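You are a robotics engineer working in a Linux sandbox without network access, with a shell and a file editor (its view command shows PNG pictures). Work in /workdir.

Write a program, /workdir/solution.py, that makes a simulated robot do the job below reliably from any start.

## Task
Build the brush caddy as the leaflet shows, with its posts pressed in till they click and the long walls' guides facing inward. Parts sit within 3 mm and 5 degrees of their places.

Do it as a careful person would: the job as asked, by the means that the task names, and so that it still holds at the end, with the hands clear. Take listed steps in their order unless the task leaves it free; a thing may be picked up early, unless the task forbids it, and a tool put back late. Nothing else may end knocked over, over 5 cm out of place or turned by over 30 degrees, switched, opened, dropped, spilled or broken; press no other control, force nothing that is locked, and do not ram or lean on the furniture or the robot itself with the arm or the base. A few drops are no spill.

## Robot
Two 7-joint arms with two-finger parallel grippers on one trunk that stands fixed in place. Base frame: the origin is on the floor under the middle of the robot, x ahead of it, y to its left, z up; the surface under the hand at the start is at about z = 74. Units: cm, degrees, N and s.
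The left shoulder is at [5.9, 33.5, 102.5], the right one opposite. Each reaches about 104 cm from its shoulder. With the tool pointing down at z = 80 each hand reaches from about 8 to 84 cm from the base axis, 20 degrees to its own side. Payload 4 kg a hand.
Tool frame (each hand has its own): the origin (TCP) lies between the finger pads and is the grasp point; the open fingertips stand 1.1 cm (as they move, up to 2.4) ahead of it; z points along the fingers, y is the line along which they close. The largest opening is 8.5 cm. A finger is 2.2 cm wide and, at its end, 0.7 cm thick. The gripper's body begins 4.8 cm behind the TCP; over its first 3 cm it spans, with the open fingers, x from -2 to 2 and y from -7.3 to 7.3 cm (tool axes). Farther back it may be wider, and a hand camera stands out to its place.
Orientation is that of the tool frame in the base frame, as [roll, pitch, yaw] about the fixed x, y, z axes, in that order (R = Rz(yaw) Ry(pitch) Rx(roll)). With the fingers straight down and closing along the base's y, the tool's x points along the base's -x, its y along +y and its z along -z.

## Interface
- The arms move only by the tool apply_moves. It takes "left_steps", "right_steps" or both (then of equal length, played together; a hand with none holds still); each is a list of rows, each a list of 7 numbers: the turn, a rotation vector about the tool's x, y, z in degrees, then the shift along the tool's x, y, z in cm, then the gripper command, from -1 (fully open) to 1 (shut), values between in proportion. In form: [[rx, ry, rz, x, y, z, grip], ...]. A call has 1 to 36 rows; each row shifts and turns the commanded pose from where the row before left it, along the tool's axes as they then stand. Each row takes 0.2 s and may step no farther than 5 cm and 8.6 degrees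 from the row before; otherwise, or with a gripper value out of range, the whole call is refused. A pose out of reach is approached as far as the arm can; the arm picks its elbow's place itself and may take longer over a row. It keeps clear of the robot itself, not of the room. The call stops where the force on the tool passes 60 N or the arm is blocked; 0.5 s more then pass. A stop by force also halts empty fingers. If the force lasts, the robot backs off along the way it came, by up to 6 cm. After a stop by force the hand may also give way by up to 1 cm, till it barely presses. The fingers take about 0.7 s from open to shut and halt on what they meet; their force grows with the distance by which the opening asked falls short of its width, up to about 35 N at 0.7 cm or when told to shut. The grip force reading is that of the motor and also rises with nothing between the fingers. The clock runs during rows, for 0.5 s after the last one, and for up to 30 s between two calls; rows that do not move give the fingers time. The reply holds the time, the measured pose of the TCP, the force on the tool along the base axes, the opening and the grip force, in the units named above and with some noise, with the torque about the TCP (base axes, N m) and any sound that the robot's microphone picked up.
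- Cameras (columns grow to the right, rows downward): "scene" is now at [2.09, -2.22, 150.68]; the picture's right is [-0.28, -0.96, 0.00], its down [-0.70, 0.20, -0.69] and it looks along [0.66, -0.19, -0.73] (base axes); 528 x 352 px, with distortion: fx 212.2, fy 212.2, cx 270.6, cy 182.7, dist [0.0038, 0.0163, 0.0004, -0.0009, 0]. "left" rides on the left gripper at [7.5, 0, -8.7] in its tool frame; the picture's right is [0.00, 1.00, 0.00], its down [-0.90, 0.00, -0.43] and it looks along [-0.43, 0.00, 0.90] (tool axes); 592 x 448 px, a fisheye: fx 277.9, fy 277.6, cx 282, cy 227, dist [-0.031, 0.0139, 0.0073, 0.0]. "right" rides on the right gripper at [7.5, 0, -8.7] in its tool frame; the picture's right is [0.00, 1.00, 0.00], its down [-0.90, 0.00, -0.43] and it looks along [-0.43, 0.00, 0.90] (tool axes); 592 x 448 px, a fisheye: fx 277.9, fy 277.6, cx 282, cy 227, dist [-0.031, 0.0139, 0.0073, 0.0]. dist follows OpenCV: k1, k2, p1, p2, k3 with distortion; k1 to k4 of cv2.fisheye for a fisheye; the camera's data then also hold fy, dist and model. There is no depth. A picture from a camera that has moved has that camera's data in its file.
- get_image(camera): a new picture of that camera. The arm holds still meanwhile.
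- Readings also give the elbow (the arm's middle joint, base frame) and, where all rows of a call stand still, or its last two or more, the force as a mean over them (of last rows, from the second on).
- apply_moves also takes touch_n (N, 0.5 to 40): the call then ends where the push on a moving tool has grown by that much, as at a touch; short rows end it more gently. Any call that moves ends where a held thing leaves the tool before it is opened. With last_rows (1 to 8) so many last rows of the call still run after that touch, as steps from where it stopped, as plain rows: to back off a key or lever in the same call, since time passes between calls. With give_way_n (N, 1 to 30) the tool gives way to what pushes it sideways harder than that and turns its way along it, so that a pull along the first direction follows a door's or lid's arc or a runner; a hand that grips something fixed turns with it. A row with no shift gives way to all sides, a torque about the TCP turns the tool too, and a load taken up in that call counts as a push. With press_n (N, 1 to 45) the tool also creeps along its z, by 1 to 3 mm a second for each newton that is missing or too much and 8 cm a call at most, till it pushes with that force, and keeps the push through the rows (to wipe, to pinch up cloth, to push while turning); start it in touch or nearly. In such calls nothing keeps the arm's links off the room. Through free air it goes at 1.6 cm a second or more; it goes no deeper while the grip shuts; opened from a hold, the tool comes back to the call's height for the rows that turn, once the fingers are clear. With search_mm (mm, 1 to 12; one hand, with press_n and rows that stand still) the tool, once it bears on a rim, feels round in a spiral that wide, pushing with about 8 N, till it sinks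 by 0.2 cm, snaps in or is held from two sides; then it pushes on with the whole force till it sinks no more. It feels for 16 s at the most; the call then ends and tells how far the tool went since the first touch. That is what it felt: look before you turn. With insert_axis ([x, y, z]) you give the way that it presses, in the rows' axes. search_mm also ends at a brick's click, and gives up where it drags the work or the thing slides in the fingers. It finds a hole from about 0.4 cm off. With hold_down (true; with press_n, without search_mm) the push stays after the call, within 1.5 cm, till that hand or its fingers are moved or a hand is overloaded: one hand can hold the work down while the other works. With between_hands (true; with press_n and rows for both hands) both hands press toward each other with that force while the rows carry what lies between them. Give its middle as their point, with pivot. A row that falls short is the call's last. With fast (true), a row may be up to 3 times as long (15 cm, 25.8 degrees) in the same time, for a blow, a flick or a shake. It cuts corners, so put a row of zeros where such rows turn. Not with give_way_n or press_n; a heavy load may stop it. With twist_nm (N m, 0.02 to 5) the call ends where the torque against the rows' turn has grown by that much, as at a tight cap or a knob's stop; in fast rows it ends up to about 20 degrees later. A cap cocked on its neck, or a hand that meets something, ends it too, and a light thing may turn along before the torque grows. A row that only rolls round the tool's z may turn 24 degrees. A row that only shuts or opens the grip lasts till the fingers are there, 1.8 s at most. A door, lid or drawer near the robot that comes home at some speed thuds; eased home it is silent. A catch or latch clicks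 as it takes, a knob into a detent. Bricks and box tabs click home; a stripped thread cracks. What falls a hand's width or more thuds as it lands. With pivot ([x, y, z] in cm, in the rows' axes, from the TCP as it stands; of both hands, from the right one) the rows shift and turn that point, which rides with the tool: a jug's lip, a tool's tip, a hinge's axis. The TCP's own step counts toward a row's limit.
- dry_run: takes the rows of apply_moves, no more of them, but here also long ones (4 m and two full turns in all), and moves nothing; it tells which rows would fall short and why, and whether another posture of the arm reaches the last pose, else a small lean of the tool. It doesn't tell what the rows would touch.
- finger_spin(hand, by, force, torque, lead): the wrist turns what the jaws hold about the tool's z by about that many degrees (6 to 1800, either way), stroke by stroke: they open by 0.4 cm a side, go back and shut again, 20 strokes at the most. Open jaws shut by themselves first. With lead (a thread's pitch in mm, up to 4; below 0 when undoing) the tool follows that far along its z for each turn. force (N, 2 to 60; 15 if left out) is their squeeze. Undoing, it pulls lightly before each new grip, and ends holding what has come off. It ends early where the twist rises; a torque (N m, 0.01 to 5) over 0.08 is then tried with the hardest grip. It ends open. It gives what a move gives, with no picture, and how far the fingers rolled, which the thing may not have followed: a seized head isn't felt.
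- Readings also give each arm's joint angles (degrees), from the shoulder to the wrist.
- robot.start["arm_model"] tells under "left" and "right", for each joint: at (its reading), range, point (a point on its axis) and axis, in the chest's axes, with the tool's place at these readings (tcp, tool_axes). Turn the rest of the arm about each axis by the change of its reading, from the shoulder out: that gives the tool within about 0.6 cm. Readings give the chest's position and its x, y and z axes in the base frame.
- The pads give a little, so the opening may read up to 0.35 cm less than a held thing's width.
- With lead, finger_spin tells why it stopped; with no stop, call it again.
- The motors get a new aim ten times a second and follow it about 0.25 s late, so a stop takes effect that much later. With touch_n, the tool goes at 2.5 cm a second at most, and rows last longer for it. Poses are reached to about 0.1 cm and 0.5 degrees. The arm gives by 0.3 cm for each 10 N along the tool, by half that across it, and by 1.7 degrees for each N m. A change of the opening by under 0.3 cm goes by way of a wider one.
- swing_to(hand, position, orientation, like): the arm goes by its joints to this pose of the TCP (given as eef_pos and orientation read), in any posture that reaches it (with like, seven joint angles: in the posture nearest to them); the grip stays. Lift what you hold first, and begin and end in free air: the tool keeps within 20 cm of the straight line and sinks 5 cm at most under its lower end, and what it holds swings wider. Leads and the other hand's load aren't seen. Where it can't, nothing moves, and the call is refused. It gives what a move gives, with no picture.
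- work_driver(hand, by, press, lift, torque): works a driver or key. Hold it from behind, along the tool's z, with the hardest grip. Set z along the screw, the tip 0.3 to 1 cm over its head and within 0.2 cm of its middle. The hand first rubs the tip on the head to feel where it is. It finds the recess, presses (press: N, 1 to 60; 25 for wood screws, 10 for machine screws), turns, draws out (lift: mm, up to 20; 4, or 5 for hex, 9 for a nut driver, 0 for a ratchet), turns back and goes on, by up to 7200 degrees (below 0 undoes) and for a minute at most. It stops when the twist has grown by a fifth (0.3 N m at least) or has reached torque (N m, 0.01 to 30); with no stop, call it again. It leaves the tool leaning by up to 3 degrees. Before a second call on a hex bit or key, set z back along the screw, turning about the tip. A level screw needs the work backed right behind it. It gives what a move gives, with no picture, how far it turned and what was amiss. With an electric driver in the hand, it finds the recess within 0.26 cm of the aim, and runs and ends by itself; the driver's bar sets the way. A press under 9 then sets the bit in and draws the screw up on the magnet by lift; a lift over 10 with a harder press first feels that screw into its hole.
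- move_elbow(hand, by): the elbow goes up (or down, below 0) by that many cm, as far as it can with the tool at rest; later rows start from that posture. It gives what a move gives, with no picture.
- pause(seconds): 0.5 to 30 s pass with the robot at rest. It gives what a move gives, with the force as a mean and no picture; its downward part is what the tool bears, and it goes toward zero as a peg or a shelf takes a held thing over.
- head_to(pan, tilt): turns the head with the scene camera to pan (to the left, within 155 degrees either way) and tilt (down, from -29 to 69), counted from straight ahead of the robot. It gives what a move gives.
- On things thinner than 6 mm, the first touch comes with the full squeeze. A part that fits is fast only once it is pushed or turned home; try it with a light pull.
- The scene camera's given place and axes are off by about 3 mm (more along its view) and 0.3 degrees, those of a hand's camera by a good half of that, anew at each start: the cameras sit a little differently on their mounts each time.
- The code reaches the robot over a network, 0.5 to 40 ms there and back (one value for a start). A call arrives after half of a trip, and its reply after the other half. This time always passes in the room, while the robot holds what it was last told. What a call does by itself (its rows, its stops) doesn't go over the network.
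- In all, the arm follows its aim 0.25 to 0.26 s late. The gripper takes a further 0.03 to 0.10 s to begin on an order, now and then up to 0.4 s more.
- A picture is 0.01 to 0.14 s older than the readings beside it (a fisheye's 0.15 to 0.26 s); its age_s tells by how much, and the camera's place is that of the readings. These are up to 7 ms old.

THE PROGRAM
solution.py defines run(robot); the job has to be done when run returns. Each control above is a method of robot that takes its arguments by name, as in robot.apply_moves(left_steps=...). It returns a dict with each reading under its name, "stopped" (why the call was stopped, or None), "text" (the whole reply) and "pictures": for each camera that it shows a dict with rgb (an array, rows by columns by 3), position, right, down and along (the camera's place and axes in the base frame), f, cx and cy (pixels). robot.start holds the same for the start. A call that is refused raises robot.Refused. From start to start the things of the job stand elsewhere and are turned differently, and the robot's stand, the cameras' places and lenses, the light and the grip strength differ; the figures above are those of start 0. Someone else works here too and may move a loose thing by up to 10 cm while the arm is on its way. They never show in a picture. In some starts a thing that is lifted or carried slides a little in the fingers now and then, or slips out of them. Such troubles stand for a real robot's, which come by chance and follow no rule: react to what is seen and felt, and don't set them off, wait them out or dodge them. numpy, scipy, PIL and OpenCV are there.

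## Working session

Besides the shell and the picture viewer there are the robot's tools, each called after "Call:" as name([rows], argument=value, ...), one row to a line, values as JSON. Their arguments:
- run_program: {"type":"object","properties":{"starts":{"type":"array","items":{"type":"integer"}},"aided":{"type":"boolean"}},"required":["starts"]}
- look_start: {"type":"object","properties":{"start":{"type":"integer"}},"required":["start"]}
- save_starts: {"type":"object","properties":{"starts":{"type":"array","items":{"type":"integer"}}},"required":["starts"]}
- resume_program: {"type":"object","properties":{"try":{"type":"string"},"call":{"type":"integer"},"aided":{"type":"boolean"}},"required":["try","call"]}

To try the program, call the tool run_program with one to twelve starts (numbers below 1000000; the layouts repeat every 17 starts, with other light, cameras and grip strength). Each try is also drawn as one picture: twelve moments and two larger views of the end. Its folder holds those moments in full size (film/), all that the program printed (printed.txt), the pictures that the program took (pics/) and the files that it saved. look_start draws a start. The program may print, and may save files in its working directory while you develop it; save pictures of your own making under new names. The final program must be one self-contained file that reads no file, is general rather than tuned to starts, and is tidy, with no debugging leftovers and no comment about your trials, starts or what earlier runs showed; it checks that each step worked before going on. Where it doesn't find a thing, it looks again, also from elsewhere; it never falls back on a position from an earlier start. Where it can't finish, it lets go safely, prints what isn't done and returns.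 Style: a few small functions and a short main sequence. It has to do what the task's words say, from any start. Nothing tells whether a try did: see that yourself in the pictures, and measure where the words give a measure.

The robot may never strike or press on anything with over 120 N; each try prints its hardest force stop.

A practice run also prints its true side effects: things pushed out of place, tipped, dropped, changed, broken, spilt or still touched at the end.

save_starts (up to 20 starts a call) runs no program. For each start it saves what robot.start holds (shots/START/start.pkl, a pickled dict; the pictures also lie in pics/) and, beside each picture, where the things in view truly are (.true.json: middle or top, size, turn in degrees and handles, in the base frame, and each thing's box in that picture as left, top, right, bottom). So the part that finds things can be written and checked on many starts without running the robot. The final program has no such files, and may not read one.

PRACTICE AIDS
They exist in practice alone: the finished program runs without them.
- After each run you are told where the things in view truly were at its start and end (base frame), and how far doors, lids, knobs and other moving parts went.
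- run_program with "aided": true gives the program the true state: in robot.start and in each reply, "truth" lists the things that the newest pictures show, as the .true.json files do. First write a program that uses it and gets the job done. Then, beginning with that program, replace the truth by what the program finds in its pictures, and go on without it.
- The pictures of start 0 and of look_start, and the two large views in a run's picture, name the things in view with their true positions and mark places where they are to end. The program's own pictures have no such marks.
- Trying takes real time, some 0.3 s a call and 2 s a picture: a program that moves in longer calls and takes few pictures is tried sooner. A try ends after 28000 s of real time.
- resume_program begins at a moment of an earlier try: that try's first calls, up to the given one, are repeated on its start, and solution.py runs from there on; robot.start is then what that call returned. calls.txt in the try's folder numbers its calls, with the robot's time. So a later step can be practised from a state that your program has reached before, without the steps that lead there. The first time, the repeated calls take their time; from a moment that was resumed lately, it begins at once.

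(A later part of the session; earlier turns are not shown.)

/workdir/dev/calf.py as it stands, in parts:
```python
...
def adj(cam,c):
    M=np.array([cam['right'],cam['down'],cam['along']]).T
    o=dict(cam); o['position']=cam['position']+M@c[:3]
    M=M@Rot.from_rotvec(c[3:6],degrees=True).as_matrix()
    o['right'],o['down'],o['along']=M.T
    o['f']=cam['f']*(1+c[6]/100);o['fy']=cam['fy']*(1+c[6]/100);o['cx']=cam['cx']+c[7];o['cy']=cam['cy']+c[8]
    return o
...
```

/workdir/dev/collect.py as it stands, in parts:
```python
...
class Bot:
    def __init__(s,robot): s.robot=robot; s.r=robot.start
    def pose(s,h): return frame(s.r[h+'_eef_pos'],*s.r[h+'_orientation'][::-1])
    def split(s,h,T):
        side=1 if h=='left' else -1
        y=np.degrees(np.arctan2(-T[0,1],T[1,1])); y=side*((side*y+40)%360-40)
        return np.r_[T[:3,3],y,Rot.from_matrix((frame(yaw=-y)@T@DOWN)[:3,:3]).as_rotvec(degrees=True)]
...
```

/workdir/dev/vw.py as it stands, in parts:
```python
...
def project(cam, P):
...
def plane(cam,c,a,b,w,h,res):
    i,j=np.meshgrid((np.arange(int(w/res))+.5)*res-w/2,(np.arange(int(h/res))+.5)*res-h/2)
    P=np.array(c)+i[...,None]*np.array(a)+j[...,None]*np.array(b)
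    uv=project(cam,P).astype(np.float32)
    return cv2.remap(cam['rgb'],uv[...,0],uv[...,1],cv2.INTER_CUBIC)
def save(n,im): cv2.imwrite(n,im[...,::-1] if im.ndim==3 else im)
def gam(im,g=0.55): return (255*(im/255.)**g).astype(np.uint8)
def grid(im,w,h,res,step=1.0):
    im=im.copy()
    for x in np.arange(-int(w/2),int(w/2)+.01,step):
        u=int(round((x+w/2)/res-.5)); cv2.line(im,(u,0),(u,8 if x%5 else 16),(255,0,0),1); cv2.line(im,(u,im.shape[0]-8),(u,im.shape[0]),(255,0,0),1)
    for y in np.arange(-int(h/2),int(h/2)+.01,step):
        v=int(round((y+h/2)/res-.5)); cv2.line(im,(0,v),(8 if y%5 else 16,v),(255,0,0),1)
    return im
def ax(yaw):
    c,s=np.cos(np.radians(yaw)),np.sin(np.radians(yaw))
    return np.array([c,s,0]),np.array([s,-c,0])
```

```bash
cd /workdir; python3 -c "
import pickle,numpy as np
for s in (3,9,2,8):
    S,L=pickle.load(open(f'runs/006_start{s}/shots.pkl','rb'))
    d=pickle.load(open(f'shots/{s}/start.pkl','rb')); print(s,d['left_joint angles'],d['right_joint angles'])
    for l in L: print('  ',l[0],l[1][:3,3].round(1),l[3],l[4])
for s in range(17):
    d=pickle.load(open(f'shots/{s}/start.pkl','rb')); print(s,d['left_joint angles'],d['right_joint angles'])
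"
```

```text
3 [-8.0, 24.8, -35.1, 81.6, 14.3, 78.1, 152.4] [-37.7, 24.4, 9.7, 84.5, -4.2, 71.5, -132.1]
   left [ 45.  22. 105.] [-9.0, 13.4, -33.6, 93.1, 11.0, 71.9, 138.4] [15.18, 35.19, 143.8]
   right [ 45. -22. 105.] [76.4, 31.6, 93.3, 96.0, -32.0, 81.4, -175.4] [12.48, -11.26, 137.99]
   left [ 62.  28. 103.] [-7.3, 35.0, -26.4, 64.5, 18.2, 79.9, 138.1] [29.52, 36.84, 137.03]
   right [ 62. -28. 103.] [40.3, 52.8, 88.1, 66.5, -55.1, 97.7, -175.5] [32.63, -11.82, 127.24]
   left [56.6  7.5 94. ] [-2.2, 35.5, -22.4, 64.4, 16.7, 80.3, 119.9] [30.01, 34.65, 137.15]
   right [ 56.6 -26.5  94. ] [37.8, 69.0, 117.1, 67.7, -79.1, 117.3, -175.3] [37.93, -9.8, 116.91]
   left [ 53.6   9.2 102.4] [-0.2, 35.0, -20.5, 65.0, 16.7, 79.9, 112.3] [29.94, 33.61, 137.23]
   right [ 53.6 -28.2 102.4] [37.7, 68.9, 117.1, 67.7, -79.1, 117.3, -175.3] [37.93, -9.8, 116.91]
9 [40.0, 28.3, 75.9, 92.3, -27.8, 81.3, -141.4] [-7.7, 25.7, 34.2, 82.4, -14.5, 76.3, -137.4]
   left [ 45.  22. 105.] [74.6, 39.9, 102.0, 95.6, -40.0, 88.4, -166.8] [14.58, 6.87, 134.2]
   right [ 45. -22. 105.] [75.5, 31.1, 92.4, 96.0, -31.7, 81.1, -175.1] [12.44, -11.68, 138.04]
   left [ 62.  28. 103.] [40.1, 53.0, 88.6, 66.3, -55.6, 98.3, -175.0] [32.66, 12.07, 126.99]
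   right [ 62. -28. 103.] [40.3, 53.4, 89.3, 66.0, -55.9, 98.7, -175.4] [33.0, -11.65, 127.28]
   left [64. 25. 94.] [37.4, 68.9, 117.1, 66.9, -79.6, 117.3, -175.2] [38.11, 10.31, 117.0]
   right [64. -9. 94.] [38.3, 68.4, 116.4, 66.4, -78.9, 117.0, -175.6] [37.88, -9.72, 117.41]
   left [ 61.   26.7 102.4] [37.4, 68.9, 117.1, 67.0, -79.5, 117.3, -175.5] [38.46, 10.23, 116.88]
   right [ 61.  -10.7 102.4] [38.3, 68.4, 116.3, 66.5, -78.9, 117.0, -175.5] [37.88, -9.72, 117.41]
2 [-20.6, 22.9, -47.3, 81.2, 16.8, 83.1, 153.5] [8.5, 35.2, -32.9, 68.8, 18.5, 80.9, 140.6]
   left [ 45.  22. 105.] [-17.7, 15.4, -45.5, 93.0, 14.9, 72.6, 134.8] [16.21, 37.0, 143.46]
   right [ 45. -22. 105.] [-8.4, 13.0, -32.2, 93.7, 10.4, 71.3, 139.2] [14.77, -34.76, 143.77]
   left [ 62.  28. 103.] [-11.3, 37.4, -36.3, 63.5, 24.6, 82.1, 133.6] [30.76, 38.66, 135.94]
   right [ 62. -28. 103.] [-6.9, 34.9, -25.3, 64.5, 17.4, 80.0, 138.4] [29.58, -36.45, 137.24]
   left [45.4 16.4 94. ] [18.2, 22.5, -6.2, 98.9, 2.9, 58.7, -15.4] [21.59, 28.71, 141.49]
   right [ 45.4 -17.6  94. ] [23.9, 22.1, 3.3, 99.1, -1.3, 58.9, -10.4] [20.77, -26.91, 141.5]
   left [ 42.4  18.1 102.4] [5.7, 6.8, 11.2, 115.3, -43.0, 59.4, -76.9] [11.03, 32.93, 144.29]
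   right [ 42.4 -19.3 102.4] [14.0, 6.5, 22.7, 115.3, -43.3, 61.9, -74.4] [11.26, -32.42, 144.22]
8 [-46.0, 38.7, -74.9, 83.5, 37.3, 85.8, 151.8] [15.7, 21.2, -22.5, 76.6, 8.0, 83.8, 142.3]
   left [ 45.  22. 105.] [-32.3, 25.2, -73.2, 92.9, 28.9, 77.9, 120.5] [20.1, 42.98, 141.05]
   right [ 45. -22. 105.] [3.5, 11.5, -17.4, 93.8, 6.7, 71.0, 142.7] [14.21, -33.0, 143.89]
   left [ 62.  28. 103.] [-19.3, 44.1, -59.2, 62.8, 40.7, 88.1, 124.4] [32.89, 42.97, 133.09]
   right [ 62. -28. 103.] [-0.4, 33.6, -12.3, 64.2, 9.5, 79.3, 143.7] [29.57, -33.95, 137.59]
   left [55.4 20.5 94. ] [-0.4, 35.1, -24.9, 81.2, 15.3, 67.3, -16.7] [30.15, 33.98, 136.88]
   right [ 55.4 -13.5  94. ] [33.2, 35.8, 20.5, 77.7, -12.4, 68.9, -2.0] [26.96, -20.02, 136.35]
   left [ 52.4  22.2 102.4] [-16.9, 20.3, -10.7, 97.4, -35.9, 62.2, -81.2] [19.81, 37.69, 141.93]
   right [ 52.4 -15.2 102.4] [27.2, 21.0, 36.7, 99.6, -52.5, 68.1, -75.2] [19.79, -26.71, 141.62]
0 [-9.8, 23.1, -32.0, 88.3, 12.6, 72.2, 155.9] [-29.4, 33.9, -52.2, 80.6, 26.8, 78.4, 156.7]
1 [2.5, 19.2, -35.4, 80.2, 11.0, 84.0, 142.5] [-13.2, 29.8, -50.0, 78.2, 22.6, 82.2, 144.1]
2 [-20.6, 22.9, -47.3, 81.2, 16.8, 83.1, 153.5] [8.5, 35.2, -32.9, 68.8, 18.5, 80.9, 140.6]
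3 [-8.0, 24.8, -35.1, 81.6, 14.3, 78.1, 152.4] [-37.7, 24.4, 9.7, 84.5, -4.2, 71.5, -132.1]
4 [50.0, 14.6, 62.0, 90.3, -12.9, 82.8, -167.2] [6.0, 35.0, -33.9, 73.5, 19.2, 77.0, 140.8]
5 [-43.8, 39.2, -73.7, 83.1, 37.5, 85.3, 150.8] [10.4, 19.7, -26.9, 78.3, 8.8, 84.0, 143.1]
6 [-9.8, 28.7, -41.3, 84.0, 19.3, 74.5, 146.8] [-29.2, 28.3, -64.1, 82.1, 25.4, 85.0, 145.8]
7 [2.0, 21.0, -38.3, 80.5, 13.0, 82.9, 140.0] [-21.8, 32.1, -53.1, 81.3, 25.6, 79.2, 148.2]
8 [-46.0, 38.7, -74.9, 83.5, 37.3, 85.8, 151.8] [15.7, 21.2, -22.5, 76.6, 8.0, 83.8, 142.3]
9 [40.0, 28.3, 75.9, 92.3, -27.8, 81.3, -141.4] [-7.7, 25.7, 34.2, 82.4, -14.5, 76.3, -137.4]
10 [-1.5, 20.0, -21.2, 79.2, 7.2, 82.1, 160.4] [-8.1, 30.5, -45.4, 76.5, 21.4, 81.6, 143.7]
11 [-26.1, 23.4, -53.1, 83.4, 18.7, 82.4, 152.8] [5.9, 34.5, -33.8, 72.6, 18.8, 78.3, 141.3]
12 [-36.8, 33.4, -64.7, 90.1, 30.8, 76.3, 148.2] [8.0, 23.2, -32.8, 82.9, 12.6, 77.6, 138.6]
13 [-40.4, 30.1, -64.3, 89.7, 27.5, 77.7, 153.1] [2.8, 33.6, -34.9, 76.8, 19.2, 75.5, 142.1]
14 [-7.4, 18.1, -24.9, 81.8, 7.6, 81.7, 162.5] [15.2, 21.1, -22.8, 78.0, 8.1, 82.5, 142.4]
15 [-27.2, 23.6, -54.3, 83.8, 19.1, 82.4, 152.5] [-19.5, 23.7, 19.9, 80.5, -8.1, 77.2, -140.4]
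16 [29.1, 28.8, 46.6, 84.8, -21.1, 75.5, -160.8] [35.2, 16.8, -9.9, 85.9, 3.1, 77.5, 134.7]
```

```bash
cd /workdir; cat > dev/col.py <<'EOF'
import sys,json; sys.path.insert(0,'dev')
from vw import *
np.set_printoptions(precision=2,suppress=True,linewidth=200)
def bal(rgb):
    f=rgb.astype(float); r,g,b=f.transpose(2,0,1)
    m=(g>1.04*r)&(g>1.02*b)&(r>.6*g)&(g>50)
    return f/np.median(f[m],0),np.median(f[m],0),m.mean()
out={}
for s in range(17):
    d=pickle.load(open(f'shots/{s}/start.pkl','rb'))
    T=json.load(open(f'shots/{s}/pics/000_scene.true.json'))['things']
    for h in ('left','right'):
        cam=d['pictures'][h]; f,med,fr=bal(cam['rgb']); out.setdefault('table',[]).append(np.r_[med/med[1],med[1]/100,fr,0])
        for t in T:
            if 'size' not in t: continue
            a,b=ax(t['yaw']); c=np.array(t['centre']); n=t['name']; z=np.array([0,0,1.])
            P={'caddy base':[c+.8*z+i*a+j*b for i in(-4,0,4) for j in (-4,0,4)],'top rim':[c+.4*z+i*a+j*b for i in(-4,0,4) for j in (-4,4)],
               'corner post':[c+i*z for i in(-2,0,2)],'end wall panel':[c+3*z+i*a for i in (-1,0,1)],'dividing panel':[c+1*z+i*a for i in (-1,0,1)],
               'panel rack':[c+.9*z+i*a+j*b for i in(-11,11) for j in (-11,-5,0)],'drain grate':[c+.7*z+i*a+j*b for i in(-3,0,3) for j in (-2.1,2.1)]}.get(n)
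            if P is None: continue
            u=project(cam,P)
            if (u[:,1]>265).any() or (np.hypot(*(u-[282,227]).T)>250).any() or (u[:,1]<0).any():continue
            v=np.median(f[u[:,1].round().astype(int),u[:,0].round().astype(int)],0)
            out.setdefault(n,[]).append(np.r_[v,v.mean(),v[0]/v[1],v[2]/v[1]])
for k,v in out.items():
    print(k,len(v)); print(np.percentile(v,[0,10,50,90,100],axis=0))
EOF
python3 dev/col.py
```

```text
table 34
[[0.75 1.   0.75 0.95 0.1  0.  ]
 [0.8  1.   0.8  1.06 0.16 0.  ]
 [0.84 1.   0.86 1.37 0.23 0.  ]
 [0.89 1.   0.9  1.55 0.27 0.  ]
 [0.91 1.   0.91 1.69 0.34 0.  ]]
caddy base 27
[[0.36 0.3  0.35 0.34 1.05 1.12]
 [0.44 0.36 0.44 0.41 1.1  1.19]
 [0.52 0.46 0.56 0.52 1.16 1.25]
 [0.64 0.59 0.77 0.67 1.22 1.3 ]
 [0.77 0.7  0.81 0.75 1.24 1.36]]
end wall panel 37
[[0.21 0.53 0.59 0.44 0.36 1.05]
 [0.27 0.62 0.66 0.53 0.4  1.08]
 [0.34 0.74 0.82 0.63 0.47 1.12]
 [0.46 0.86 0.98 0.75 0.57 1.17]
 [0.5  1.03 1.23 0.91 0.63 1.19]]
dividing panel 21
[[1.22 0.53 0.22 0.66 1.79 0.31]
 [1.26 0.56 0.23 0.69 1.91 0.39]
 [1.52 0.71 0.32 0.85 2.17 0.47]
 [1.77 0.99 0.62 1.15 2.3  0.62]
 [2.12 1.16 0.69 1.3  2.32 0.7 ]]
top rim 11
[[1.11 0.97 1.23 1.1  1.07 1.24]
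 [1.11 1.   1.27 1.13 1.1  1.25]
 [1.35 1.21 1.53 1.37 1.12 1.27]
 [1.57 1.44 1.81 1.61 1.14 1.29]
 [1.63 1.45 1.83 1.63 1.14 1.3 ]]
corner post 19
[[0.06 0.05 0.05 0.05 1.17 0.96]
 [0.13 0.09 0.1  0.11 1.21 0.99]
 [0.23 0.17 0.19 0.2  1.27 1.08]
 [0.3  0.24 0.25 0.27 1.34 1.16]
 [0.34 0.28 0.31 0.31 1.44 1.16]]
panel rack 9
[[1.28 0.9  0.72 0.97 1.32 0.79]
 [1.29 0.92 0.76 1.   1.36 0.8 ]
 [1.42 1.01 0.83 1.1  1.4  0.84]
 [1.52 1.1  0.94 1.18 1.44 0.88]
 [1.56 1.12 0.96 1.2  1.44 0.89]]
drain grate 15
[[1.2  1.04 1.27 1.17 1.08 1.16]
 [1.26 1.09 1.29 1.22 1.11 1.19]
 [1.48 1.29 1.61 1.46 1.15 1.23]
 [1.72 1.52 1.9  1.71 1.18 1.25]
 [1.73 1.55 1.92 1.73 1.22 1.27]]
```

```bash
cd /workdir; python3 -c "
exec(open('dev/calf.py').read())
S={s[0]:s for s in pickle.load(open('runs/004_start0/shots.pkl','rb'))}
cr=pickle.load(open('/tmp/cal_right.pkl','rb'))[7:]
r=.0125
a,b=ax(-88); i2=grid(gam(plane(adj(S['pre'][1],cr),[58.1,-36.3,77.4],a,b,18,11,r),.9),18,11,r)
S5,_=pickle.load(open('runs/006_start5/shots.pkl','rb'))
c=[s for s in S5 if s['tag']=='C' and s['hand']=='right'][0]['pic']
a,b=ax(-13); i1=grid(gam(plane(c,[49.5,-7.3,77.4],a,b,18,7,r),.9),18,7,r)
im=np.vstack([i1,i2]); save('/tmp/a.png',cv2.resize(im,None,fx=.625,fy=.625,interpolation=cv2.INTER_AREA))
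ims=[gam(s['pic']['rgb'][::-1,::-1],.7) for s in S5 if s['tag'] in 'D']
save('/tmp/b.png',np.hstack(ims))
"
```

```text
(no output)
```

View /tmp/a.png

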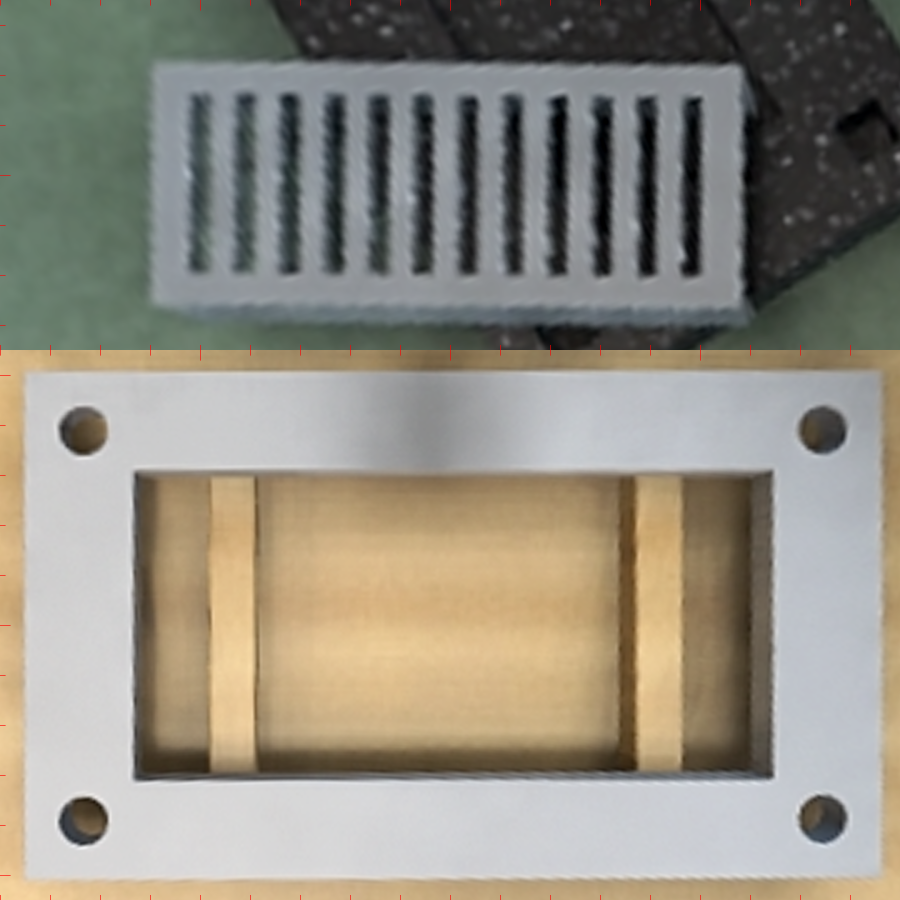

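View /tmp/b.png

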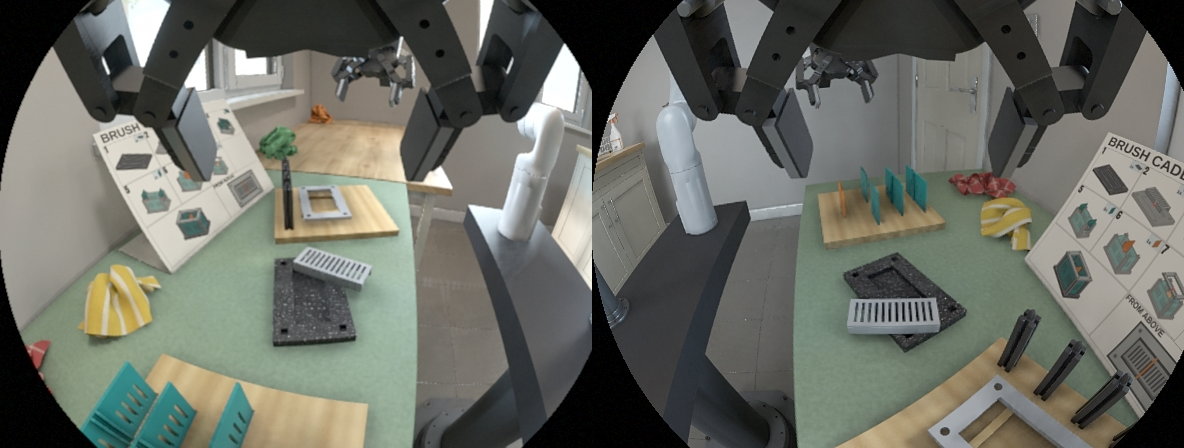

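```bash
mkdir -p /workdir/src; cd /workdir; cat > src/a_geo.py <<'EOF'
"""Builds the brush caddy: grate, posts, long walls, end walls, divider, rim.

Poses are 4x4 matrices in the robot's base frame (cm, degrees). Parts are found by colour and
measured by fitting their outlines to the hand cameras' pictures. One hand carries a part while
the other looks on from the side.
"""
from itertools import product

import cv2
import numpy as np
from numpy.linalg import inv, norm
from scipy.ndimage import gaussian_filter1d, map_coordinates
from scipy.spatial.transform import Rotation

TABLE = 74.0
SIGNS = (1, -1)


class Trouble(Exception):
    """A step has not worked."""


# ---------------------------------------------------------------- geometry

def frame(at=(0, 0, 0), yaw=0, pitch=0, roll=0):
    pose = np.eye(4)
    pose[:3, :3] = Rotation.from_euler("xyz", [roll, pitch, yaw], degrees=True).as_matrix()
    pose[:3, 3] = at
    return pose


def from_step(step):
    """The pose given by a shift and a rotation vector."""
    pose = frame(step[:3])
    pose[:3, :3] = Rotation.from_rotvec(step[3:], degrees=True).as_matrix()
    return pose


def to_step(pose):
    return np.r_[pose[:3, 3], Rotation.from_matrix(pose[:3, :3]).as_rotvec(degrees=True)]


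def place(pose, points):
    return np.asarray(points) @ pose[:3, :3].T + pose[:3, 3]


def raised(pose, by):
    return frame((0, 0, by)) @ pose


def heading(pose):
    return np.degrees(np.arctan2(-pose[0, 1], pose[1, 1]))


def unit(vectors):
    return vectors / (norm(vectors, axis=-1, keepdims=True) + 1e-12)


def box(x, y, z, rounding=0.05):
    """A box as a row: low corner, high corner, radius of its edges. A number n means -n to n."""
    spans = np.array([(-s, s) if np.isscalar(s) else sorted(s) for s in (x, y, z)])
    return np.r_[spans[:, 0], spans[:, 1], rounding]


def depth_in(boxes, points):
    """How deep each point lies in the boxes (below 0: how far outside)."""
    points = points[:, None]
    return np.minimum(points - boxes[:, :3], boxes[:, 3:6] - points).min(2).max(1)


def crossed(boxes, points, eye, margin, behind=0.0):
    """Whether the line of sight from each point to the eye passes through a box."""
    margin = np.reshape(margin, (-1, 1))
    ray = (eye - points)[:, None] + 1e-9
    low = (boxes[:, :3] - margin - points[:, None]) / ray
    high = (boxes[:, 3:6] + margin - points[:, None]) / ray
    enter, leave = np.minimum(low, high).max(2), np.maximum(low, high).min(2)
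    return ((enter < leave) & (leave > -behind) & (enter < 1)).any(1)


# ---------------------------------------------------------------- the kit

def box_edges(solid):
    """Points on a box's edges, as rows: point, the normals of the two faces there, radius."""
    low, high, axes = solid[:3], solid[3:6], np.eye(3)
    for (along, a, b), sa, sb in product([(0, 1, 2), (1, 0, 2), (2, 0, 1)], SIGNS, SIGNS):
        count = max(2, round((high - low)[along] / 0.4))
        for share in (np.arange(count) + 1) / (count + 1):
            point = (low + high + (sa * axes[a] + sb * axes[b] + (2 * share - 1) * axes[along])
                     * (high - low)) / 2
            yield np.r_[point, sa * axes[a], sb * axes[b], solid[6]]


class Shape:
    """Boxes of one colour, and the lips of openings in their top (point, way into the opening)."""

    def __init__(self, name, colour, boxes, lips=()):
        self.name, self.colour, self.boxes = name, colour, np.array(boxes)
        edges = np.array([edge for solid in self.boxes for edge in box_edges(solid)])
        point, a, b = edges[:, :3], edges[:, 3:6], edges[:, 6:9]
        joint = np.maximum(depth_in(self.boxes, point + 0.02 * (a - b)),
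                           depth_in(self.boxes, point + 0.02 * (b - a))) > 0
        lips = np.reshape([np.r_[at, 0, 0, 1, way, 0, 0] for at, way in lips], (-1, 10))
        self.edges = np.vstack([edges[~joint], lips])
        self.is_lip = np.arange(len(self.edges)) >= (~joint).sum()


CORNERS = [(7.4 * sx, 3.9 * sy, 0) for sx, sy in product(SIGNS, SIGNS)]
AROUND = [np.array([np.cos(a), np.sin(a)]) for a in np.arange(8) * np.pi / 4]

# The origin is in the middle of the top for flat parts, and of the foot for upright ones.
BASE = Shape("base", "dark", [box(9, 5.5, (-1.35, 0), 0.08)])
GRATE = Shape("drain grate", "grey",
              [box(5.95, 2.45, (-0.4, 0))] + [box(5.95, (2.05 * s, 2.45 * s), (-1.8, 0)) for s in SIGNS],
              [((0.9 * i - 4.95 + 0.22 * s, y, 0), (-s, 0))
               for i, s, y in product(range(12), SIGNS, (-1.2, 0, 1.2))]
              + [((0.9 * i - 4.95, 1.8 * s, 0), (0, -s)) for i, s in product(range(12), SIGNS)])
POST = Shape("post", "dark",
             [box((0.3 * sx, sx), (0.3 * sy, sy), (0, 9), 0.1) for sx, sy in product(SIGNS, SIGNS)]
             + [box(0.5, 0.5, (-1, 9)), box(0.38, 0.38, (8, 10), 0.37)])
LONG_WALL = Shape("long wall", "teal", [box(6.8, 0.2, (0, 8.6))]
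                  + [box((0.3 * s, 0.55 * s), (0, 0.7), (0, 8.5)) for s in SIGNS])
END_WALL = Shape("end wall", "teal", [box(3.3, 0.2, (0, 8.6))])
DIVIDER = Shape("divider", "orange", [box(3.6, 0.2, (0, 7.7))])
RIM = Shape("top rim", "grey",
            [box(8.6, (3.1 * s, 5.1 * s), (-0.8, 0)) for s in SIGNS]
            + [box((6.4 * s, 8.6 * s), 5.1, (-0.8, 0)) for s in SIGNS],
            [(np.add(corner, np.r_[0.48 * way, 0]), -way) for corner, way in product(CORNERS, AROUND)])


class Part:
    def __init__(self, shape, pose):
        self.shape, self.pose = shape, pose


def shift_all(parts, change):
    for part in parts:
        part.pose = change @ part.pose


def fingertip(width):
    """How far the fingertips stand ahead of the TCP at this opening."""
    return np.sqrt(32.66 - (width / 2 - 0.55) ** 2) - 3.27


def hand_boxes(width):
    """The gripper in its tool frame: body, wrist, camera, then each finger's pad, back and links."""
    tip, half = fingertip(width), width / 2
    boxes = [box(2, 4.3, (-8, -4.8)), box(4.5, 4.5, (-31, -8)), box((4, 9.5), 2, (-13, -9.2))]
    for s in SIGNS:
        boxes += [box(1.1, (s * half, s * (half + 0.75)), (tip - 3.8, tip)),
                  box(0.8, (s * half, s * (half + 1.35)), (tip - 3.8, tip - 0.5)),
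                  box(1.9, (s * half, s * (half + 3.1)), (-7, tip - 3.5))]
    return np.array(boxes)
EOF
cat > src/b_see.py <<'EOF'


# ---------------------------------------------------------------- seeing

# Weights of red, green and blue by which each colour stands out from whatever lies behind it.
CONTRAST = {"dark": (-0.2, -0.6, -0.2), "grey": (0, 0, 1), "teal": (-1, 0.5, 0.5), "orange": (0.6, 0, -0.7)}
PROFILE_STEP = 0.5


class View:
    """A hand camera's picture, its colours scaled so that the green table top reads (1, 1, 1)."""

    def __init__(self, picture, hand, grippers):
        self.lens, self.hand, self.grippers = picture, hand, grippers
        self.given = frame(picture["position"])
        self.given[:3, :3] = np.transpose([picture[axis] for axis in ("right", "down", "along")])
        rgb = np.asarray(picture["rgb"], np.float32)
        r, g, b = rgb.transpose(2, 0, 1)
        table = (g > 1.04 * r) & (g > 1.02 * b) & (r > 0.6 * g) & (g > 50)
        self.rgb = rgb / (np.median(rgb[table], 0) if table.mean() > 0.01 else np.float32([115, 137, 118]))

    @property
    def pose(self):
        return self.given @ self.hand.mount

    def project(self, points):
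        x, y, z = np.moveaxis(place(inv(self.pose), points), -1, 0)
        radius = np.hypot(x, y) + 1e-9
        angle = np.arctan2(radius, z)
        scale = angle * np.polyval([*self.lens["dist"][::-1], 1], angle ** 2) / radius
        return np.stack([x * scale * self.lens["f"] + self.lens["cx"],
                         y * scale * self.lens["fy"] + self.lens["cy"]], -1)

    def shows(self, points, others=()):
        """Which points lie in the picture, not hidden by a gripper or by the other parts."""
        pixel = self.project(points)
        seen = ((pixel > 4) & (pixel < np.array(self.rgb.shape[1::-1]) - 5)).all(1)
        seen &= norm(pixel - (self.lens["cx"], self.lens["cy"]), axis=1) < self.lens["f"]
        for pose, boxes in self.grippers + [(part.pose, part.shape.boxes) for part in others]:
            back = inv(pose)
            seen[seen] = ~crossed(boxes, place(back, points[seen]), place(back, self.pose[:3, 3]), 0.1)
        return seen

    def mask(self, colour):
        r, g, b = cv2.GaussianBlur(self.rgb, (0, 0), 0.7).transpose(2, 0, 1)
        tests = {"dark": lambda: (g < 0.68) & (r > 1.02 * g) & (r < 1.6 * g) & (b > 0.9 * g),
                 "grey": lambda: (b > 0.85) & (b > 1.1 * g) & (b > r) & (r > 0.95 * g),
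                 "teal": lambda: (r < 0.72 * g) & (b > 0.95 * g),
                 "orange": lambda: (r > 1.65 * g) & (b < 0.75 * g) & (g > 0.3)}
        return tests[colour]().astype(np.float32)


def outline(view, part, others):
    """The visible points of a part's outline: places, pixels, outward normals in the picture."""
    shape, eye = part.shape, place(inv(part.pose), view.pose[:3, 3])
    point, a, b, radius = np.split(shape.edges, [3, 6, 9], axis=1)
    ray, along = unit(eye - point), np.cross(a, b)
    front_a, front_b = (ray * a).sum(1) > 0, (ray * b).sum(1) > 0
    out = np.cross(along, ray)
    keep = np.where(shape.is_lip, ray[:, 2] > 0.4, front_a != front_b) & (norm(out, axis=1) > 0.3)
    out = unit(out) * np.sign((out * np.where(shape.is_lip[:, None], b, a + b)).sum(1, keepdims=True))
    point = point + radius * (out - a - b)
    keep &= shape.is_lip | ~crossed(shape.boxes, point + 0.06 * out, eye, -0.3 * shape.boxes[:, 6], behind=1)
    keep[keep] = view.shows(place(part.pose, point[keep]), others)
    point, along, out = (place(part.pose, p[keep]) for p in (point, point + 0.01 * along, point + 0.01 * out))
    pixel = view.project(point)
    normal = unit(view.project(along) - pixel)[:, ::-1] * (1, -1)
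    normal *= np.sign(((view.project(out) - pixel) * normal).sum(1, keepdims=True))
    return point, pixel, normal


def edge_profiles(view, part, others, offsets):
    """Per outline point: its place, pixels moved per cm, and the edge strength at the offsets."""
    point, pixel, normal = outline(view, part, others)
    slope = np.stack([((view.project(point + 0.01 * axis) - pixel) * normal).sum(1) / 0.01
                      for axis in np.eye(3)], 1)
    spots = (pixel[:, None, None] + offsets[:, None, None] * normal[:, None, None]
             + np.arange(-2, 3)[:, None] * (normal[:, ::-1] * (1, -1))[:, None, None])
    level = map_coordinates(view.rgb @ np.float32(CONTRAST[part.shape.colour]),
                            [spots[..., 1], spots[..., 0]], order=1, mode="nearest").mean(2)
    return point, slope, -gaussian_filter1d(level, 0.8 / PROFILE_STEP, order=1, mode="nearest") / PROFILE_STEP


def by_motion(pose, points, slope):
    """Pixels moved for each cm and degree that the points move along and about the pose's axes."""
    slope = slope @ pose[:3, :3]
    return np.hstack([slope, np.radians(np.cross(place(inv(pose), points), slope))])


def best_guess(motion, strength, offsets):
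    """The step, in units of its expected spread, that lays most points on edges."""
    random, best = np.random.default_rng(0), np.zeros((1, motion.shape[1]))
    support = np.clip(strength, 0, None) / (abs(strength) + 0.05)
    for spread in (1, 0.5, 0.25, 0.12, 0.06):
        blur = max(0.5, 0.4 * spread * np.median(norm(motion, axis=1)))
        smooth = gaussian_filter1d(support, blur / PROFILE_STEP, mode="constant")
        smooth[:, [0, -1]] = 0
        steps = np.vstack([best, best[random.integers(len(best), size=1200)]
                           + spread * random.normal(size=(1200, motion.shape[1]))])
        index = np.clip(np.rint((steps @ motion.T - offsets[0]) / PROFILE_STEP), 0, len(offsets) - 1)
        score = smooth[np.arange(len(smooth)), index.astype(int)].mean(1)
        best = steps[np.argsort(-score * np.exp(-0.01 * (steps ** 2).sum(1)))[:12]]
    return best[0]


def nearest_edges(strength, offsets):
    """For each point the offset of the edge that it belongs to, and a weight for that edge."""
    before, here, after = strength[:, :-2], strength[:, 1:-1], strength[:, 2:]
    peaks = np.where((here >= before) & (here > after) & (here > 0.015), here, 0)
    pick = np.arange(len(peaks)), (peaks * np.exp(-(2 * offsets[1:-1] / offsets[-1]) ** 2)).argmax(1)
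    bend = np.minimum(before - 2 * here + after, -1e-9)[pick]
    offset = offsets[1:-1][pick[1]] + PROFILE_STEP * np.clip((before - after)[pick] / (2 * bend), -1, 1)
    return offset, np.minimum(peaks[pick] / 0.04, 1)


def fit(parts, views, spread, scene=(), calibrate=()):
    """Moves the parts, as one body, onto their outlines; returns the share that matches in each view.

    spread: the expected error along and about the first part's axes. The cameras of the hands in
    calibrate are corrected at the same time.
    """
    spread = np.r_[spread, [0.3, 0.3, 0.4, 0.3, 0.3, 0.3] * len(calibrate)]
    total = np.zeros(len(spread))
    for reach in (24, 4, 3, 3):
        offsets = np.arange(-reach, reach + 0.1, PROFILE_STEP)
        motion, strength, source = [], [], []
        for (number, view), part in product(enumerate(views), parts):
            others = [other for other in {*scene, *parts} if other is not part]
            point, slope, profile = edge_profiles(view, part, others, offsets)
            motion.append(np.hstack([by_motion(parts[0].pose, point, slope)] + [
                -by_motion(view.pose, point, slope) * (hand is view.hand) for hand in calibrate]))
            strength.append(profile)
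            source += [number] * len(point)
        motion, strength = np.vstack(motion) * spread, np.vstack(strength)
        if len(motion) < 12:
            return np.zeros(len(views))
        if reach > 4:
            step = best_guess(motion, strength, offsets)
        else:
            offset, weight = nearest_edges(strength, offsets)
            step = np.zeros(len(spread))
            for tolerance in (reach / 3, 0.6, 0.4, 0.4, 0.4):
                weighted = motion.T * weight / (1 + ((offset - motion @ step) / tolerance) ** 2)
                step = np.linalg.solve(weighted @ motion + np.eye(len(step)), weighted @ offset - total)
        total += step
        steps = (step * spread).reshape(-1, 6)
        shift_all(parts, parts[0].pose @ from_step(steps[0]) @ inv(parts[0].pose))
        for hand, change in zip(calibrate, steps[1:]):
            hand.mount = hand.mount @ from_step(change)
    match = weight * (abs(offset - motion @ step) < 0.9)
    return np.bincount(source, match, len(views)) / np.maximum(np.bincount(source, None, len(views)), 12)


GRID = 0.3
GRID_X, GRID_Y = np.arange(26, 94, GRID), np.arange(-70, 62, GRID)


def colour_map(views, colour, heights, others):
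    """How often each spot over the table shows the colour, leaving out the other parts."""
    spots = np.stack(np.meshgrid(GRID_X, GRID_Y, np.mean(heights)), -1).reshape(-1, 3)
    hits, looks = np.zeros((2, len(GRID_Y), len(GRID_X)), np.float32)
    for view in views:
        seen, mask = view.shows(spots, others).reshape(hits.shape), view.mask(colour)
        for z in heights:
            pixel = view.project(spots + (0, 0, z - np.mean(heights))).reshape(*hits.shape, 2)
            hits += seen * cv2.remap(mask, pixel.astype(np.float32), None, cv2.INTER_LINEAR)
            looks += seen
    return hits / (looks + 0.2), looks > 0


def footprint(parts, yaw):
    """A pattern that is positive on the turned parts and negative just around them."""
    cover = np.zeros((101, 101), np.uint8)
    turn = frame(yaw=yaw) @ frame(-parts[0].pose[:3, 3])
    for part in parts:
        for solid in part.shape.boxes:
            corners = place(turn @ part.pose, list(product(*solid[:6].reshape(2, 3).T)))
            hull = cv2.convexHull(np.int32((corners[:, :2] / GRID + 50) * 16))
            cv2.fillConvexPoly(cover, hull, 1, shift=4)
    ring = cv2.dilate(cover, cv2.getStructuringElement(cv2.MORPH_ELLIPSE, (11, 11))) - cover
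    return np.float32(cover / cover.sum() - ring / ring.sum())


def candidates(parts, views, yaws, others=(), count=3):
    """The changes of pose that lay the parts on the best patches of their colour."""
    shape, pose = parts[0].shape, parts[0].pose
    levels = place(pose, shape.edges[:, :3])[:, 2]
    heights = [levels.max()] if np.ptp(levels) < 5 else np.linspace(levels.max() - 6.5, levels.max() - 1.5, 4)
    colours, seen = colour_map(views, shape.colour, heights, others)
    scores = np.array([cv2.filter2D(colours, -1, footprint(parts, yaw)) for yaw in yaws]) * seen
    changes = []
    for _ in range(count):
        turn, row, column = np.unravel_index(scores.argmax(), scores.shape)
        if scores.max() > 0.12:
            changes.append(frame((GRID_X[column], GRID_Y[row], pose[2, 3]), yaws[turn]) @ frame(-pose[:3, 3]))
        scores[:, max(row - 8, 0):row + 9, max(column - 8, 0):column + 9] = 0
    return changes
EOF
cat > dev/t.py <<'EOF'
import pickle,time,json,glob,sys,os
import numpy as np
np.set_printoptions(precision=2,suppress=True,linewidth=200)
exec(open('/workdir/src/a_geo.py').read()+open('/workdir/src/b_see.py').read())
class H:
    def __init__(s,n): s.name=n; s.mount=np.eye(4)
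def mkviews(S,hands):
    V={}
    for s in S:
        st=s['state']
        g=[(frame(st[h+'_eef_pos'],*st[h+'_orientation'][::-1]),hand_boxes(st[h+'_width'])) for h in hands]
        V[s['tag']+s['hand'][0]]=View(s['pic'],hands[s['hand']],g)
    return V
def draw(view,parts,scene=(),z=2,crop=True,size=None):
    im=cv2.resize((255*(view.lens['rgb']/255.)**.7).astype(np.uint8),None,fx=z,fy=z,interpolation=cv2.INTER_CUBIC); A=[]
    for p in parts:
        o=[q for q in {*scene,*parts} if q is not p]
        off=np.arange(-3,3.1,.5)
        _,px,n=outline(view,p,o)
        if not len(px): continue
        d,w=nearest_edges(edge_profiles(view,p,o,off)[2],off); A.append(px)
        for u,dd,ww in zip(px,d,w):
            cv2.circle(im,tuple(np.int32(((u+.5)*z-.5)*16)),16,(0,255,0) if abs(dd)<.9 and ww>.5 else (255,0,0),-1,cv2.LINE_AA,4)
    if crop and A:
        A=np.vstack(A)*z; c=(A.min(0)+A.max(0))/2; h=np.ptp(A,axis=0).max()/2+15*z
        im=cv2.getRectSubPix(im,(int(2*h),int(2*h)),tuple(map(float,c)))
    if size: im=cv2.resize(im,(size,size) if crop else (size,size*448//592),interpolation=cv2.INTER_AREA)
    return im[::-1,::-1]
def save(n,ims,cols=4):
    ims=list(ims); ims+=[ims[0]*0]*(-len(ims)%cols)
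    cv2.imwrite(n,np.vstack([np.hstack(ims[i:i+cols]) for i in range(0,len(ims),cols)])[...,::-1])
def st(T): return np.r_[T[:3,3],Rotation.from_matrix(T[:3,:3]).as_euler('xyz',degrees=True)]
EOF
cat > dev/t1.py <<'EOF'
exec(open('/workdir/dev/t.py').read())
FLAT=(.5,.5,.1,.1,.1,2)
ims=[]
for s in (2,5,8,12,3,9):
    S,_=pickle.load(open(f'runs/006_start{s}/shots.pkl','rb'))
    hands={n:H(n) for n in('left','right')}; V=mkviews(S,hands); vs=list(V.values()); sv=vs[:4]
    T={}
    for x in S:
        for t in x['truth']:
            if 'size' in t: T[t['name']]=(t['centre'],t['yaw'],t['tilt'])
    t0=time.time()
    base=Part(BASE,frame((0,0,75.55)))
    shift_all([base],candidates([base],sv,np.arange(0,180,3))[0]); print(s,'base',st(base.pose),T['caddy base'],time.time()-t0)
    q=fit([base],vs,FLAT,calibrate=list(hands.values())); print('   ',q,st(base.pose),[to_step(h.mount) for h in hands.values()],time.time()-t0)
    rim=Part(RIM,frame((0,0,77.4)));shift_all([rim],candidates([rim],sv,np.arange(0,180,3))[0]); print('  rim',st(rim.pose),T['top rim'])
    q=fit([rim],vs,FLAT); print('   ',q,st(rim.pose))
    posts=[Part(POST,frame((0,6*i,75.65))) for i in range(4)]
    shift_all(posts,candidates(posts,sv,np.arange(-90,90,2))[0]); print('  post',st(posts[0].pose),T['corner post'])
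    q=fit(posts,vs,FLAT,[rim]); print('   ',q,st(posts[0].pose))
    walls=[Part(LONG_WALL,frame((x,0,74.6),90)) for x in (0,5.5)]+[Part(END_WALL,frame((-5.95,y,74.6),90)) for y in (-5.8,5.8)]
    shift_all(walls,candidates(walls,sv,np.arange(-180,180,3))[0]); print('  wall',st(walls[0].pose),T['long wall panel'])
    q=fit(walls,vs,FLAT); print('   ',q,st(walls[0].pose))
    dv=Part(DIVIDER,frame((0,0,74.6)));shift_all([dv],candidates([dv],sv,np.arange(0,180,3))[0]); print('  div',st(dv.pose),T['dividing panel'])
    q=fit([dv],vs,FLAT,walls); print('   ',q,st(dv.pose))
    g=Part(GRATE,frame((0,0,76.6)));c=candidates([g],sv,np.arange(0,180,4),[rim]+posts); print('  grate',[st(k@g.pose) for k in c],T['drain grate'])
    shift_all([g],c[0]); q=fit([g],vs,(.7,.5,.7,4,8,4),[rim,base]+posts); print('   ',q,st(g.pose),time.time()-t0)
    al=[base,rim,g,dv]+posts+walls
    if s==5: ims+=[draw(V[k],al,crop=False,size=888) for k in ('Ar','Bl','Cr','Dr')]
save('/tmp/a.png',ims,2)
EOF
python3 dev/t1.py
```

```text
2 base [ 47.    -0.7   75.55   0.     0.   105.  ] ([47.4, -0.6, 74.8], -74.0, 0) 1.5951526165008545
    [0.91 0.84 0.09 0.98 0.71 0.81 0.89 0.84] [ 47.37  -0.66  75.56   0.04   0.01 106.17] [array([ 0.12,  0.06, -0.09, -0.  , -0.33, -0.02]), array([ 0.05,  0.07,  0.07, -0.3 , -0.02,  0.34])] 1.8716742992401123
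  rim [ 55.4 -30.1  77.4   0.    0.   87. ] ([55.4, -30.1, 77.0], -90.0, 0)
    [0.58 0.72 0.   0.92 0.   0.78 0.64 0.63] [ 55.48 -30.22  77.55   0.02  -0.01  89.67]
  post [ 63.2  -33.1   75.65   0.     0.    -2.  ] ([63.6, -39.1, 80.2], -90.0, 0)
    [0.57 0.67 0.   0.5  0.   0.61 0.33 0.42] [ 63.7  -33.27  75.59  -0.06  -0.05  -0.34]
  wall [53.3 28.1 74.6  0.   0.  93. ] ([52.9, 28.2, 78.9], -88.0, 0)
    [0.65 0.45 0.74 0.   0.63 0.29 0.81 0.65] [53.15 28.18 74.69 -0.18  0.02 92.16]
  div [40.7 27.8 74.6  0.   0.  93. ] ([40.6, 27.8, 78.4], -88.0, 0)
    [0.96 0.   0.56 0.   0.46 0.   0.   0.64] [40.67 27.62 74.65 -0.03  0.01 92.38]
  grate [array([39.2, -0.4, 76.6,  0. ,  0. , 60. ]), array([37.7, -3.1, 76.6,  0. ,  0. , 60. ]), array([40.7,  2.3, 76.6,  0. ,  0. , 60. ])] ([39.3, 0.0, 76.1], -119.0, 12)
    [0.83 0.84 0.   0.   0.83 0.97 0.78 0.93] [39.1  -0.14 76.99 -7.82 -8.48 60.61] 15.655756950378418
5 base [ 51.8   -1.9   75.55   0.     0.   111.  ] ([51.9, -1.9, 74.8], -70.0, 0) 1.4936366081237793
    [0.8  0.86 0.33 0.96 0.77 0.88 0.78 0.87] [ 51.98  -1.93  75.54   0.     0.   109.64] [array([ 0.05,  0.08,  0.19, -0.06, -0.11, -0.06]), array([-0.05, -0.21, -0.22, -0.09,  0.09,  0.07])] 1.7742364406585693
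  rim [ 56.3 -30.4  77.4   0.    0.  111. ] ([56.5, -30.4, 77.0], -69.0, 0)
    [0.73 0.72 0.   0.95 0.   0.87 0.73 0.94] [ 56.57 -30.41  77.39  -0.01  -0.11 111.02]
  post [ 65.   -30.4   75.65   0.     0.    20.  ] ([67.4, -35.8, 80.2], -69.0, 0)
    [0.43 0.65 0.   0.54 0.05 0.6  0.5  0.7 ] [ 65.26 -30.27  75.6    0.02  -0.11  21.1 ]
  wall [58.1 27.8 74.6  0.   0.  93. ] ([57.9, 27.9, 78.9], -87.0, 0)
    [0.76 0.56 0.73 0.   0.7  0.   0.83 0.65] [58.27 27.96 74.63 -0.26 -0.   93.23]
  div [45.8 27.5 74.6  0.   0.  90. ] ([45.7, 27.2, 78.4], -87.0, 0)
    [0.64 0.22 0.63 0.   0.55 0.   0.   0.72] [45.75 27.18 74.66 -0.03  0.   93.25]
  grate [array([ 49.7,  -7.6,  76.6,   0. ,   0. , 168. ]), array([ 47. ,  -7. ,  76.6,   0. ,   0. , 168. ]), array([ 52.4,  -8.2,  76.6,   0. ,   0. , 168. ])] ([49.5, -7.3, 76.5], -13.0, 0)
    [0.9  0.98 0.   1.   0.94 0.95 0.9  1.  ] [ 49.57  -7.37  77.38  -0.03   0.19 166.53] 16.222389221191406
8 base [63.5  61.7  75.55  0.    0.    0.  ] ([57.4, 3.5, 74.8], -169.0, 0) 1.575286626815796
    [0.32 0.   0.39 0.   0.5  0.   0.   0.09] [63.25 62.7  75.56 -0.01  0.   -0.1 ] [array([-0.01, -0.28,  0.09, -0.11,  0.04, -0.21]), array([ 0.01,  0.11, -0.03, -0.18,  0.02,  0.01])] 1.7800440788269043
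  rim [ 65.9 -22.   77.4   0.    0.   75. ] ([66.2, -21.8, 77.0], -104.0, 0)
    [0.46 0.65 0.   0.75 0.   0.11 0.52 0.02] [ 66.27 -22.04  77.3   -0.04  -0.08  75.78]
  post [ 71.9  -32.8   75.65   0.     0.   -12.  ] ([72.0, -32.6, 80.2], -104.0, 0)
    [0.19 0.91 0.31 0.74 0.   0.45 0.6  0.28] [ 71.99 -32.75  75.32  -0.01   0.01 -13.7 ]
  wall [68.9 32.  74.6  0.   0.  90. ] ([68.7, 32.0, 78.9], -90.0, 0)
    [0.49 0.63 0.04 0.   0.47 0.   0.55 0.68] [69.35 32.07 74.52 -0.04  0.   89.76]
  div [56.3 32.  74.6  0.   0.  90. ] ([56.5, 32.0, 78.4], -90.0, 0)
    [0.74 0.38 0.   0.   0.61 0.   0.58 0.41] [56.73 32.18 74.49  0.03  0.   89.81]
  grate [array([70.7,  1.1, 76.6,  0. ,  0. ,  4. ]), array([ 26. , -37. ,  76.6,   0. ,   0. ,   0. ]), array([ 29.6, -40.6,  76.6,   0. ,   0. ,  84. ])] ([70.6, 1.3, 75.8], -2.0, 9)
    [0.6  0.31 0.72 0.1  0.93 0.42 0.24 0.64] [71.01  1.27 76.69  4.43  8.88 -2.6 ] 14.776529550552368
12 base [53.9   4.1  75.55  0.    0.   75.  ] ([54.0, 4.3, 74.8], -105.0, 0) 1.5611355304718018
    [0.95 1.   0.99 0.88 0.99 0.99 1.   1.  ] [53.98  4.35 75.54  0.03  0.03 75.26] [array([-0.01, -0.01,  0.21, -0.15,  0.2 ,  0.03]), array([-0.03, -0.04, -0.22,  0.01,  0.13, -0.12])] 1.8696258068084717
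  rim [ 56.6 -23.2  77.4   0.    0.   84. ] ([56.9, -23.2, 77.0], -97.0, 0)
    [0.48 0.65 0.   0.95 0.08 0.89 0.67 0.68] [ 56.85 -23.19  77.46   0.03  -0.06  82.49]
  post [ 63.8  -33.1   75.65   0.     0.    -6.  ] ([63.8, -33.2, 80.2], -97.0, 0)
    [0.62 0.93 0.   0.92 0.   0.78 0.47 0.68] [ 63.83 -33.18  75.59  -0.01  -0.08  -7.44]
  wall [56.  33.2 74.6  0.   0.  87. ] ([55.6, 33.0, 78.9], -91.0, 0)
    [0.75 0.42 0.7  0.   0.75 0.39 0.73 0.77] [55.84 33.01 74.55 -0.11  0.02 88.48]
  div [43.4 33.5 74.6  0.   0.  90. ] ([43.4, 33.4, 78.4], -91.0, 0)
    [0.66 0.   0.69 0.   0.54 0.19 0.   0.89] [43.34 33.35 74.62 -0.   -0.   88.92]
  grate [array([ 64.4, -43. ,  76.6,   0. ,   0. , 108. ]), array([ 26. , -40.6,  76.6,   0. ,   0. ,  72. ]), array([ 65.3, -45.7,  76.6,   0. ,   0. , 108. ])] ([64.3, -42.9, 75.7], -71.0, 21)
    [0.   0.86 0.   0.87 0.   0.9  0.7  0.  ] [ 63.99 -42.96  76.5  -19.13  -0.08 108.3 ] 16.34432053565979
3 base [ 58.4   -9.4   75.55   0.     0.   108.  ] ([58.6, -9.5, 74.8], 108.0, 0) 1.8357903957366943
    [1.   1.   0.98 0.97 0.79 0.97 0.83 0.97] [ 58.57  -9.48  75.55   0.02  -0.02 107.84] [array([ 0.04, -0.16, -0.18,  0.2 ,  0.09, -0.12]), array([-0.  , -0.05, -0.06, -0.13, -0.04, -0.05])] 2.2203617095947266
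  rim [ 65.9 -35.8  77.4   0.    0.   90. ] ([65.8, -36.0, 77.0], -90.0, 0)
    [0.7  0.68 0.   0.93 0.   0.9  0.   0.9 ] [ 65.78 -36.03  77.41   0.02  -0.05  90.03]
  post [ 73.7  -38.8   75.65   0.     0.     0.  ] ([74.0, -45.0, 80.2], -90.0, 0)
    [0.49 0.53 0.   0.7  0.   0.67 0.   0.67] [ 73.92 -38.99  75.47  -0.14  -0.    -1.09]
  wall [69.2 22.1 74.6  0.   0.  90. ] ([68.7, 22.0, 78.9], -90.0, 0)
    [0.76 0.78 0.64 0.43 0.72 0.   0.72 0.  ] [69.04 22.02 74.48 -0.3   0.06 89.98]
  div [56.6 22.1 74.6  0.   0.  90. ] ([56.5, 22.0, 78.4], -90.0, 0)
    [0.77 0.67 1.   0.   0.97 0.   1.   0.  ] [56.49 21.99 74.55  0.07  0.01 89.94]
  grate [array([ 26.6, -44.8,  76.6,   0. ,   0. ,  44. ]), array([ 27.5, -42.1,  76.6,   0. ,   0. ,  20. ]), array([ 32.6,  -6.7,  76.6,   0. ,   0. , 124. ])] ([74.0, -54.6, 75.7], 77.0, 21)
    [0.   0.19 0.   0.   0.   0.   0.   0.  ] [ 26.48 -44.8   76.43   3.35 -13.62  46.72] 16.28757405281067
9 base [65.6   8.   75.55  0.    0.   90.  ] ([66.0, 8.0, 74.8], -90.0, 0) 1.8427913188934326
    [0.99 1.   1.   0.92 1.   0.94 0.99 0.94] [65.85  8.12 75.54 -0.   -0.01 90.  ] [array([ 0.11, -0.17, -0.05,  0.02,  0.12, -0.06]), array([ 0.01, -0.1 , -0.4 , -0.34,  0.02, -0.01])] 2.233525276184082
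  rim [ 66.8 -17.8  77.4   0.    0.   84. ] ([66.9, -18.1, 77.0], -96.0, 0)
    [0.54 0.62 0.63 0.78 0.27 0.84 0.12 0.83] [ 66.89 -18.02  77.35   0.05  -0.06  83.82]
  post [ 74.3  -28.    75.65   0.     0.    -2.  ] ([74.1, -28.0, 80.2], -96.0, 0)
    [0.79 0.9  0.92 0.93 0.9  0.93 0.83 0.93] [ 74.04 -27.84  75.59   0.03  -0.01  -6.07]
  wall [68.3 38.3 74.6  0.   0.  90. ] ([68.0, 38.1, 78.9], -88.0, 0)
    [0.76 0.46 0.71 0.   0.72 0.   0.69 0.  ] [68.2  38.21 74.58 -0.23  0.04 92.15]
  div [55.7 37.7 74.6  0.   0.  93. ] ([55.8, 37.6, 78.4], -88.0, 0)
    [0.71 0.   0.97 0.   0.97 0.   0.9  0.  ] [55.74 37.73 74.54 -0.09 -0.   91.91]
  grate [array([ 26. , -38.2,  76.6,   0. ,   0. , 176. ]), array([53.3,  8.6, 76.6,  0. ,  0. ,  0. ]), array([ 27.8, -41.2,  76.6,   0. ,   0. ,  64. ])] ([53.7, 8.3, 74.9], 179.0, 0)
    [0.   0.4  0.   0.03 0.   0.01 0.   0.  ] [ 26.42 -39.5   76.96  -0.59  -2.56 178.68] 16.552510499954224
```

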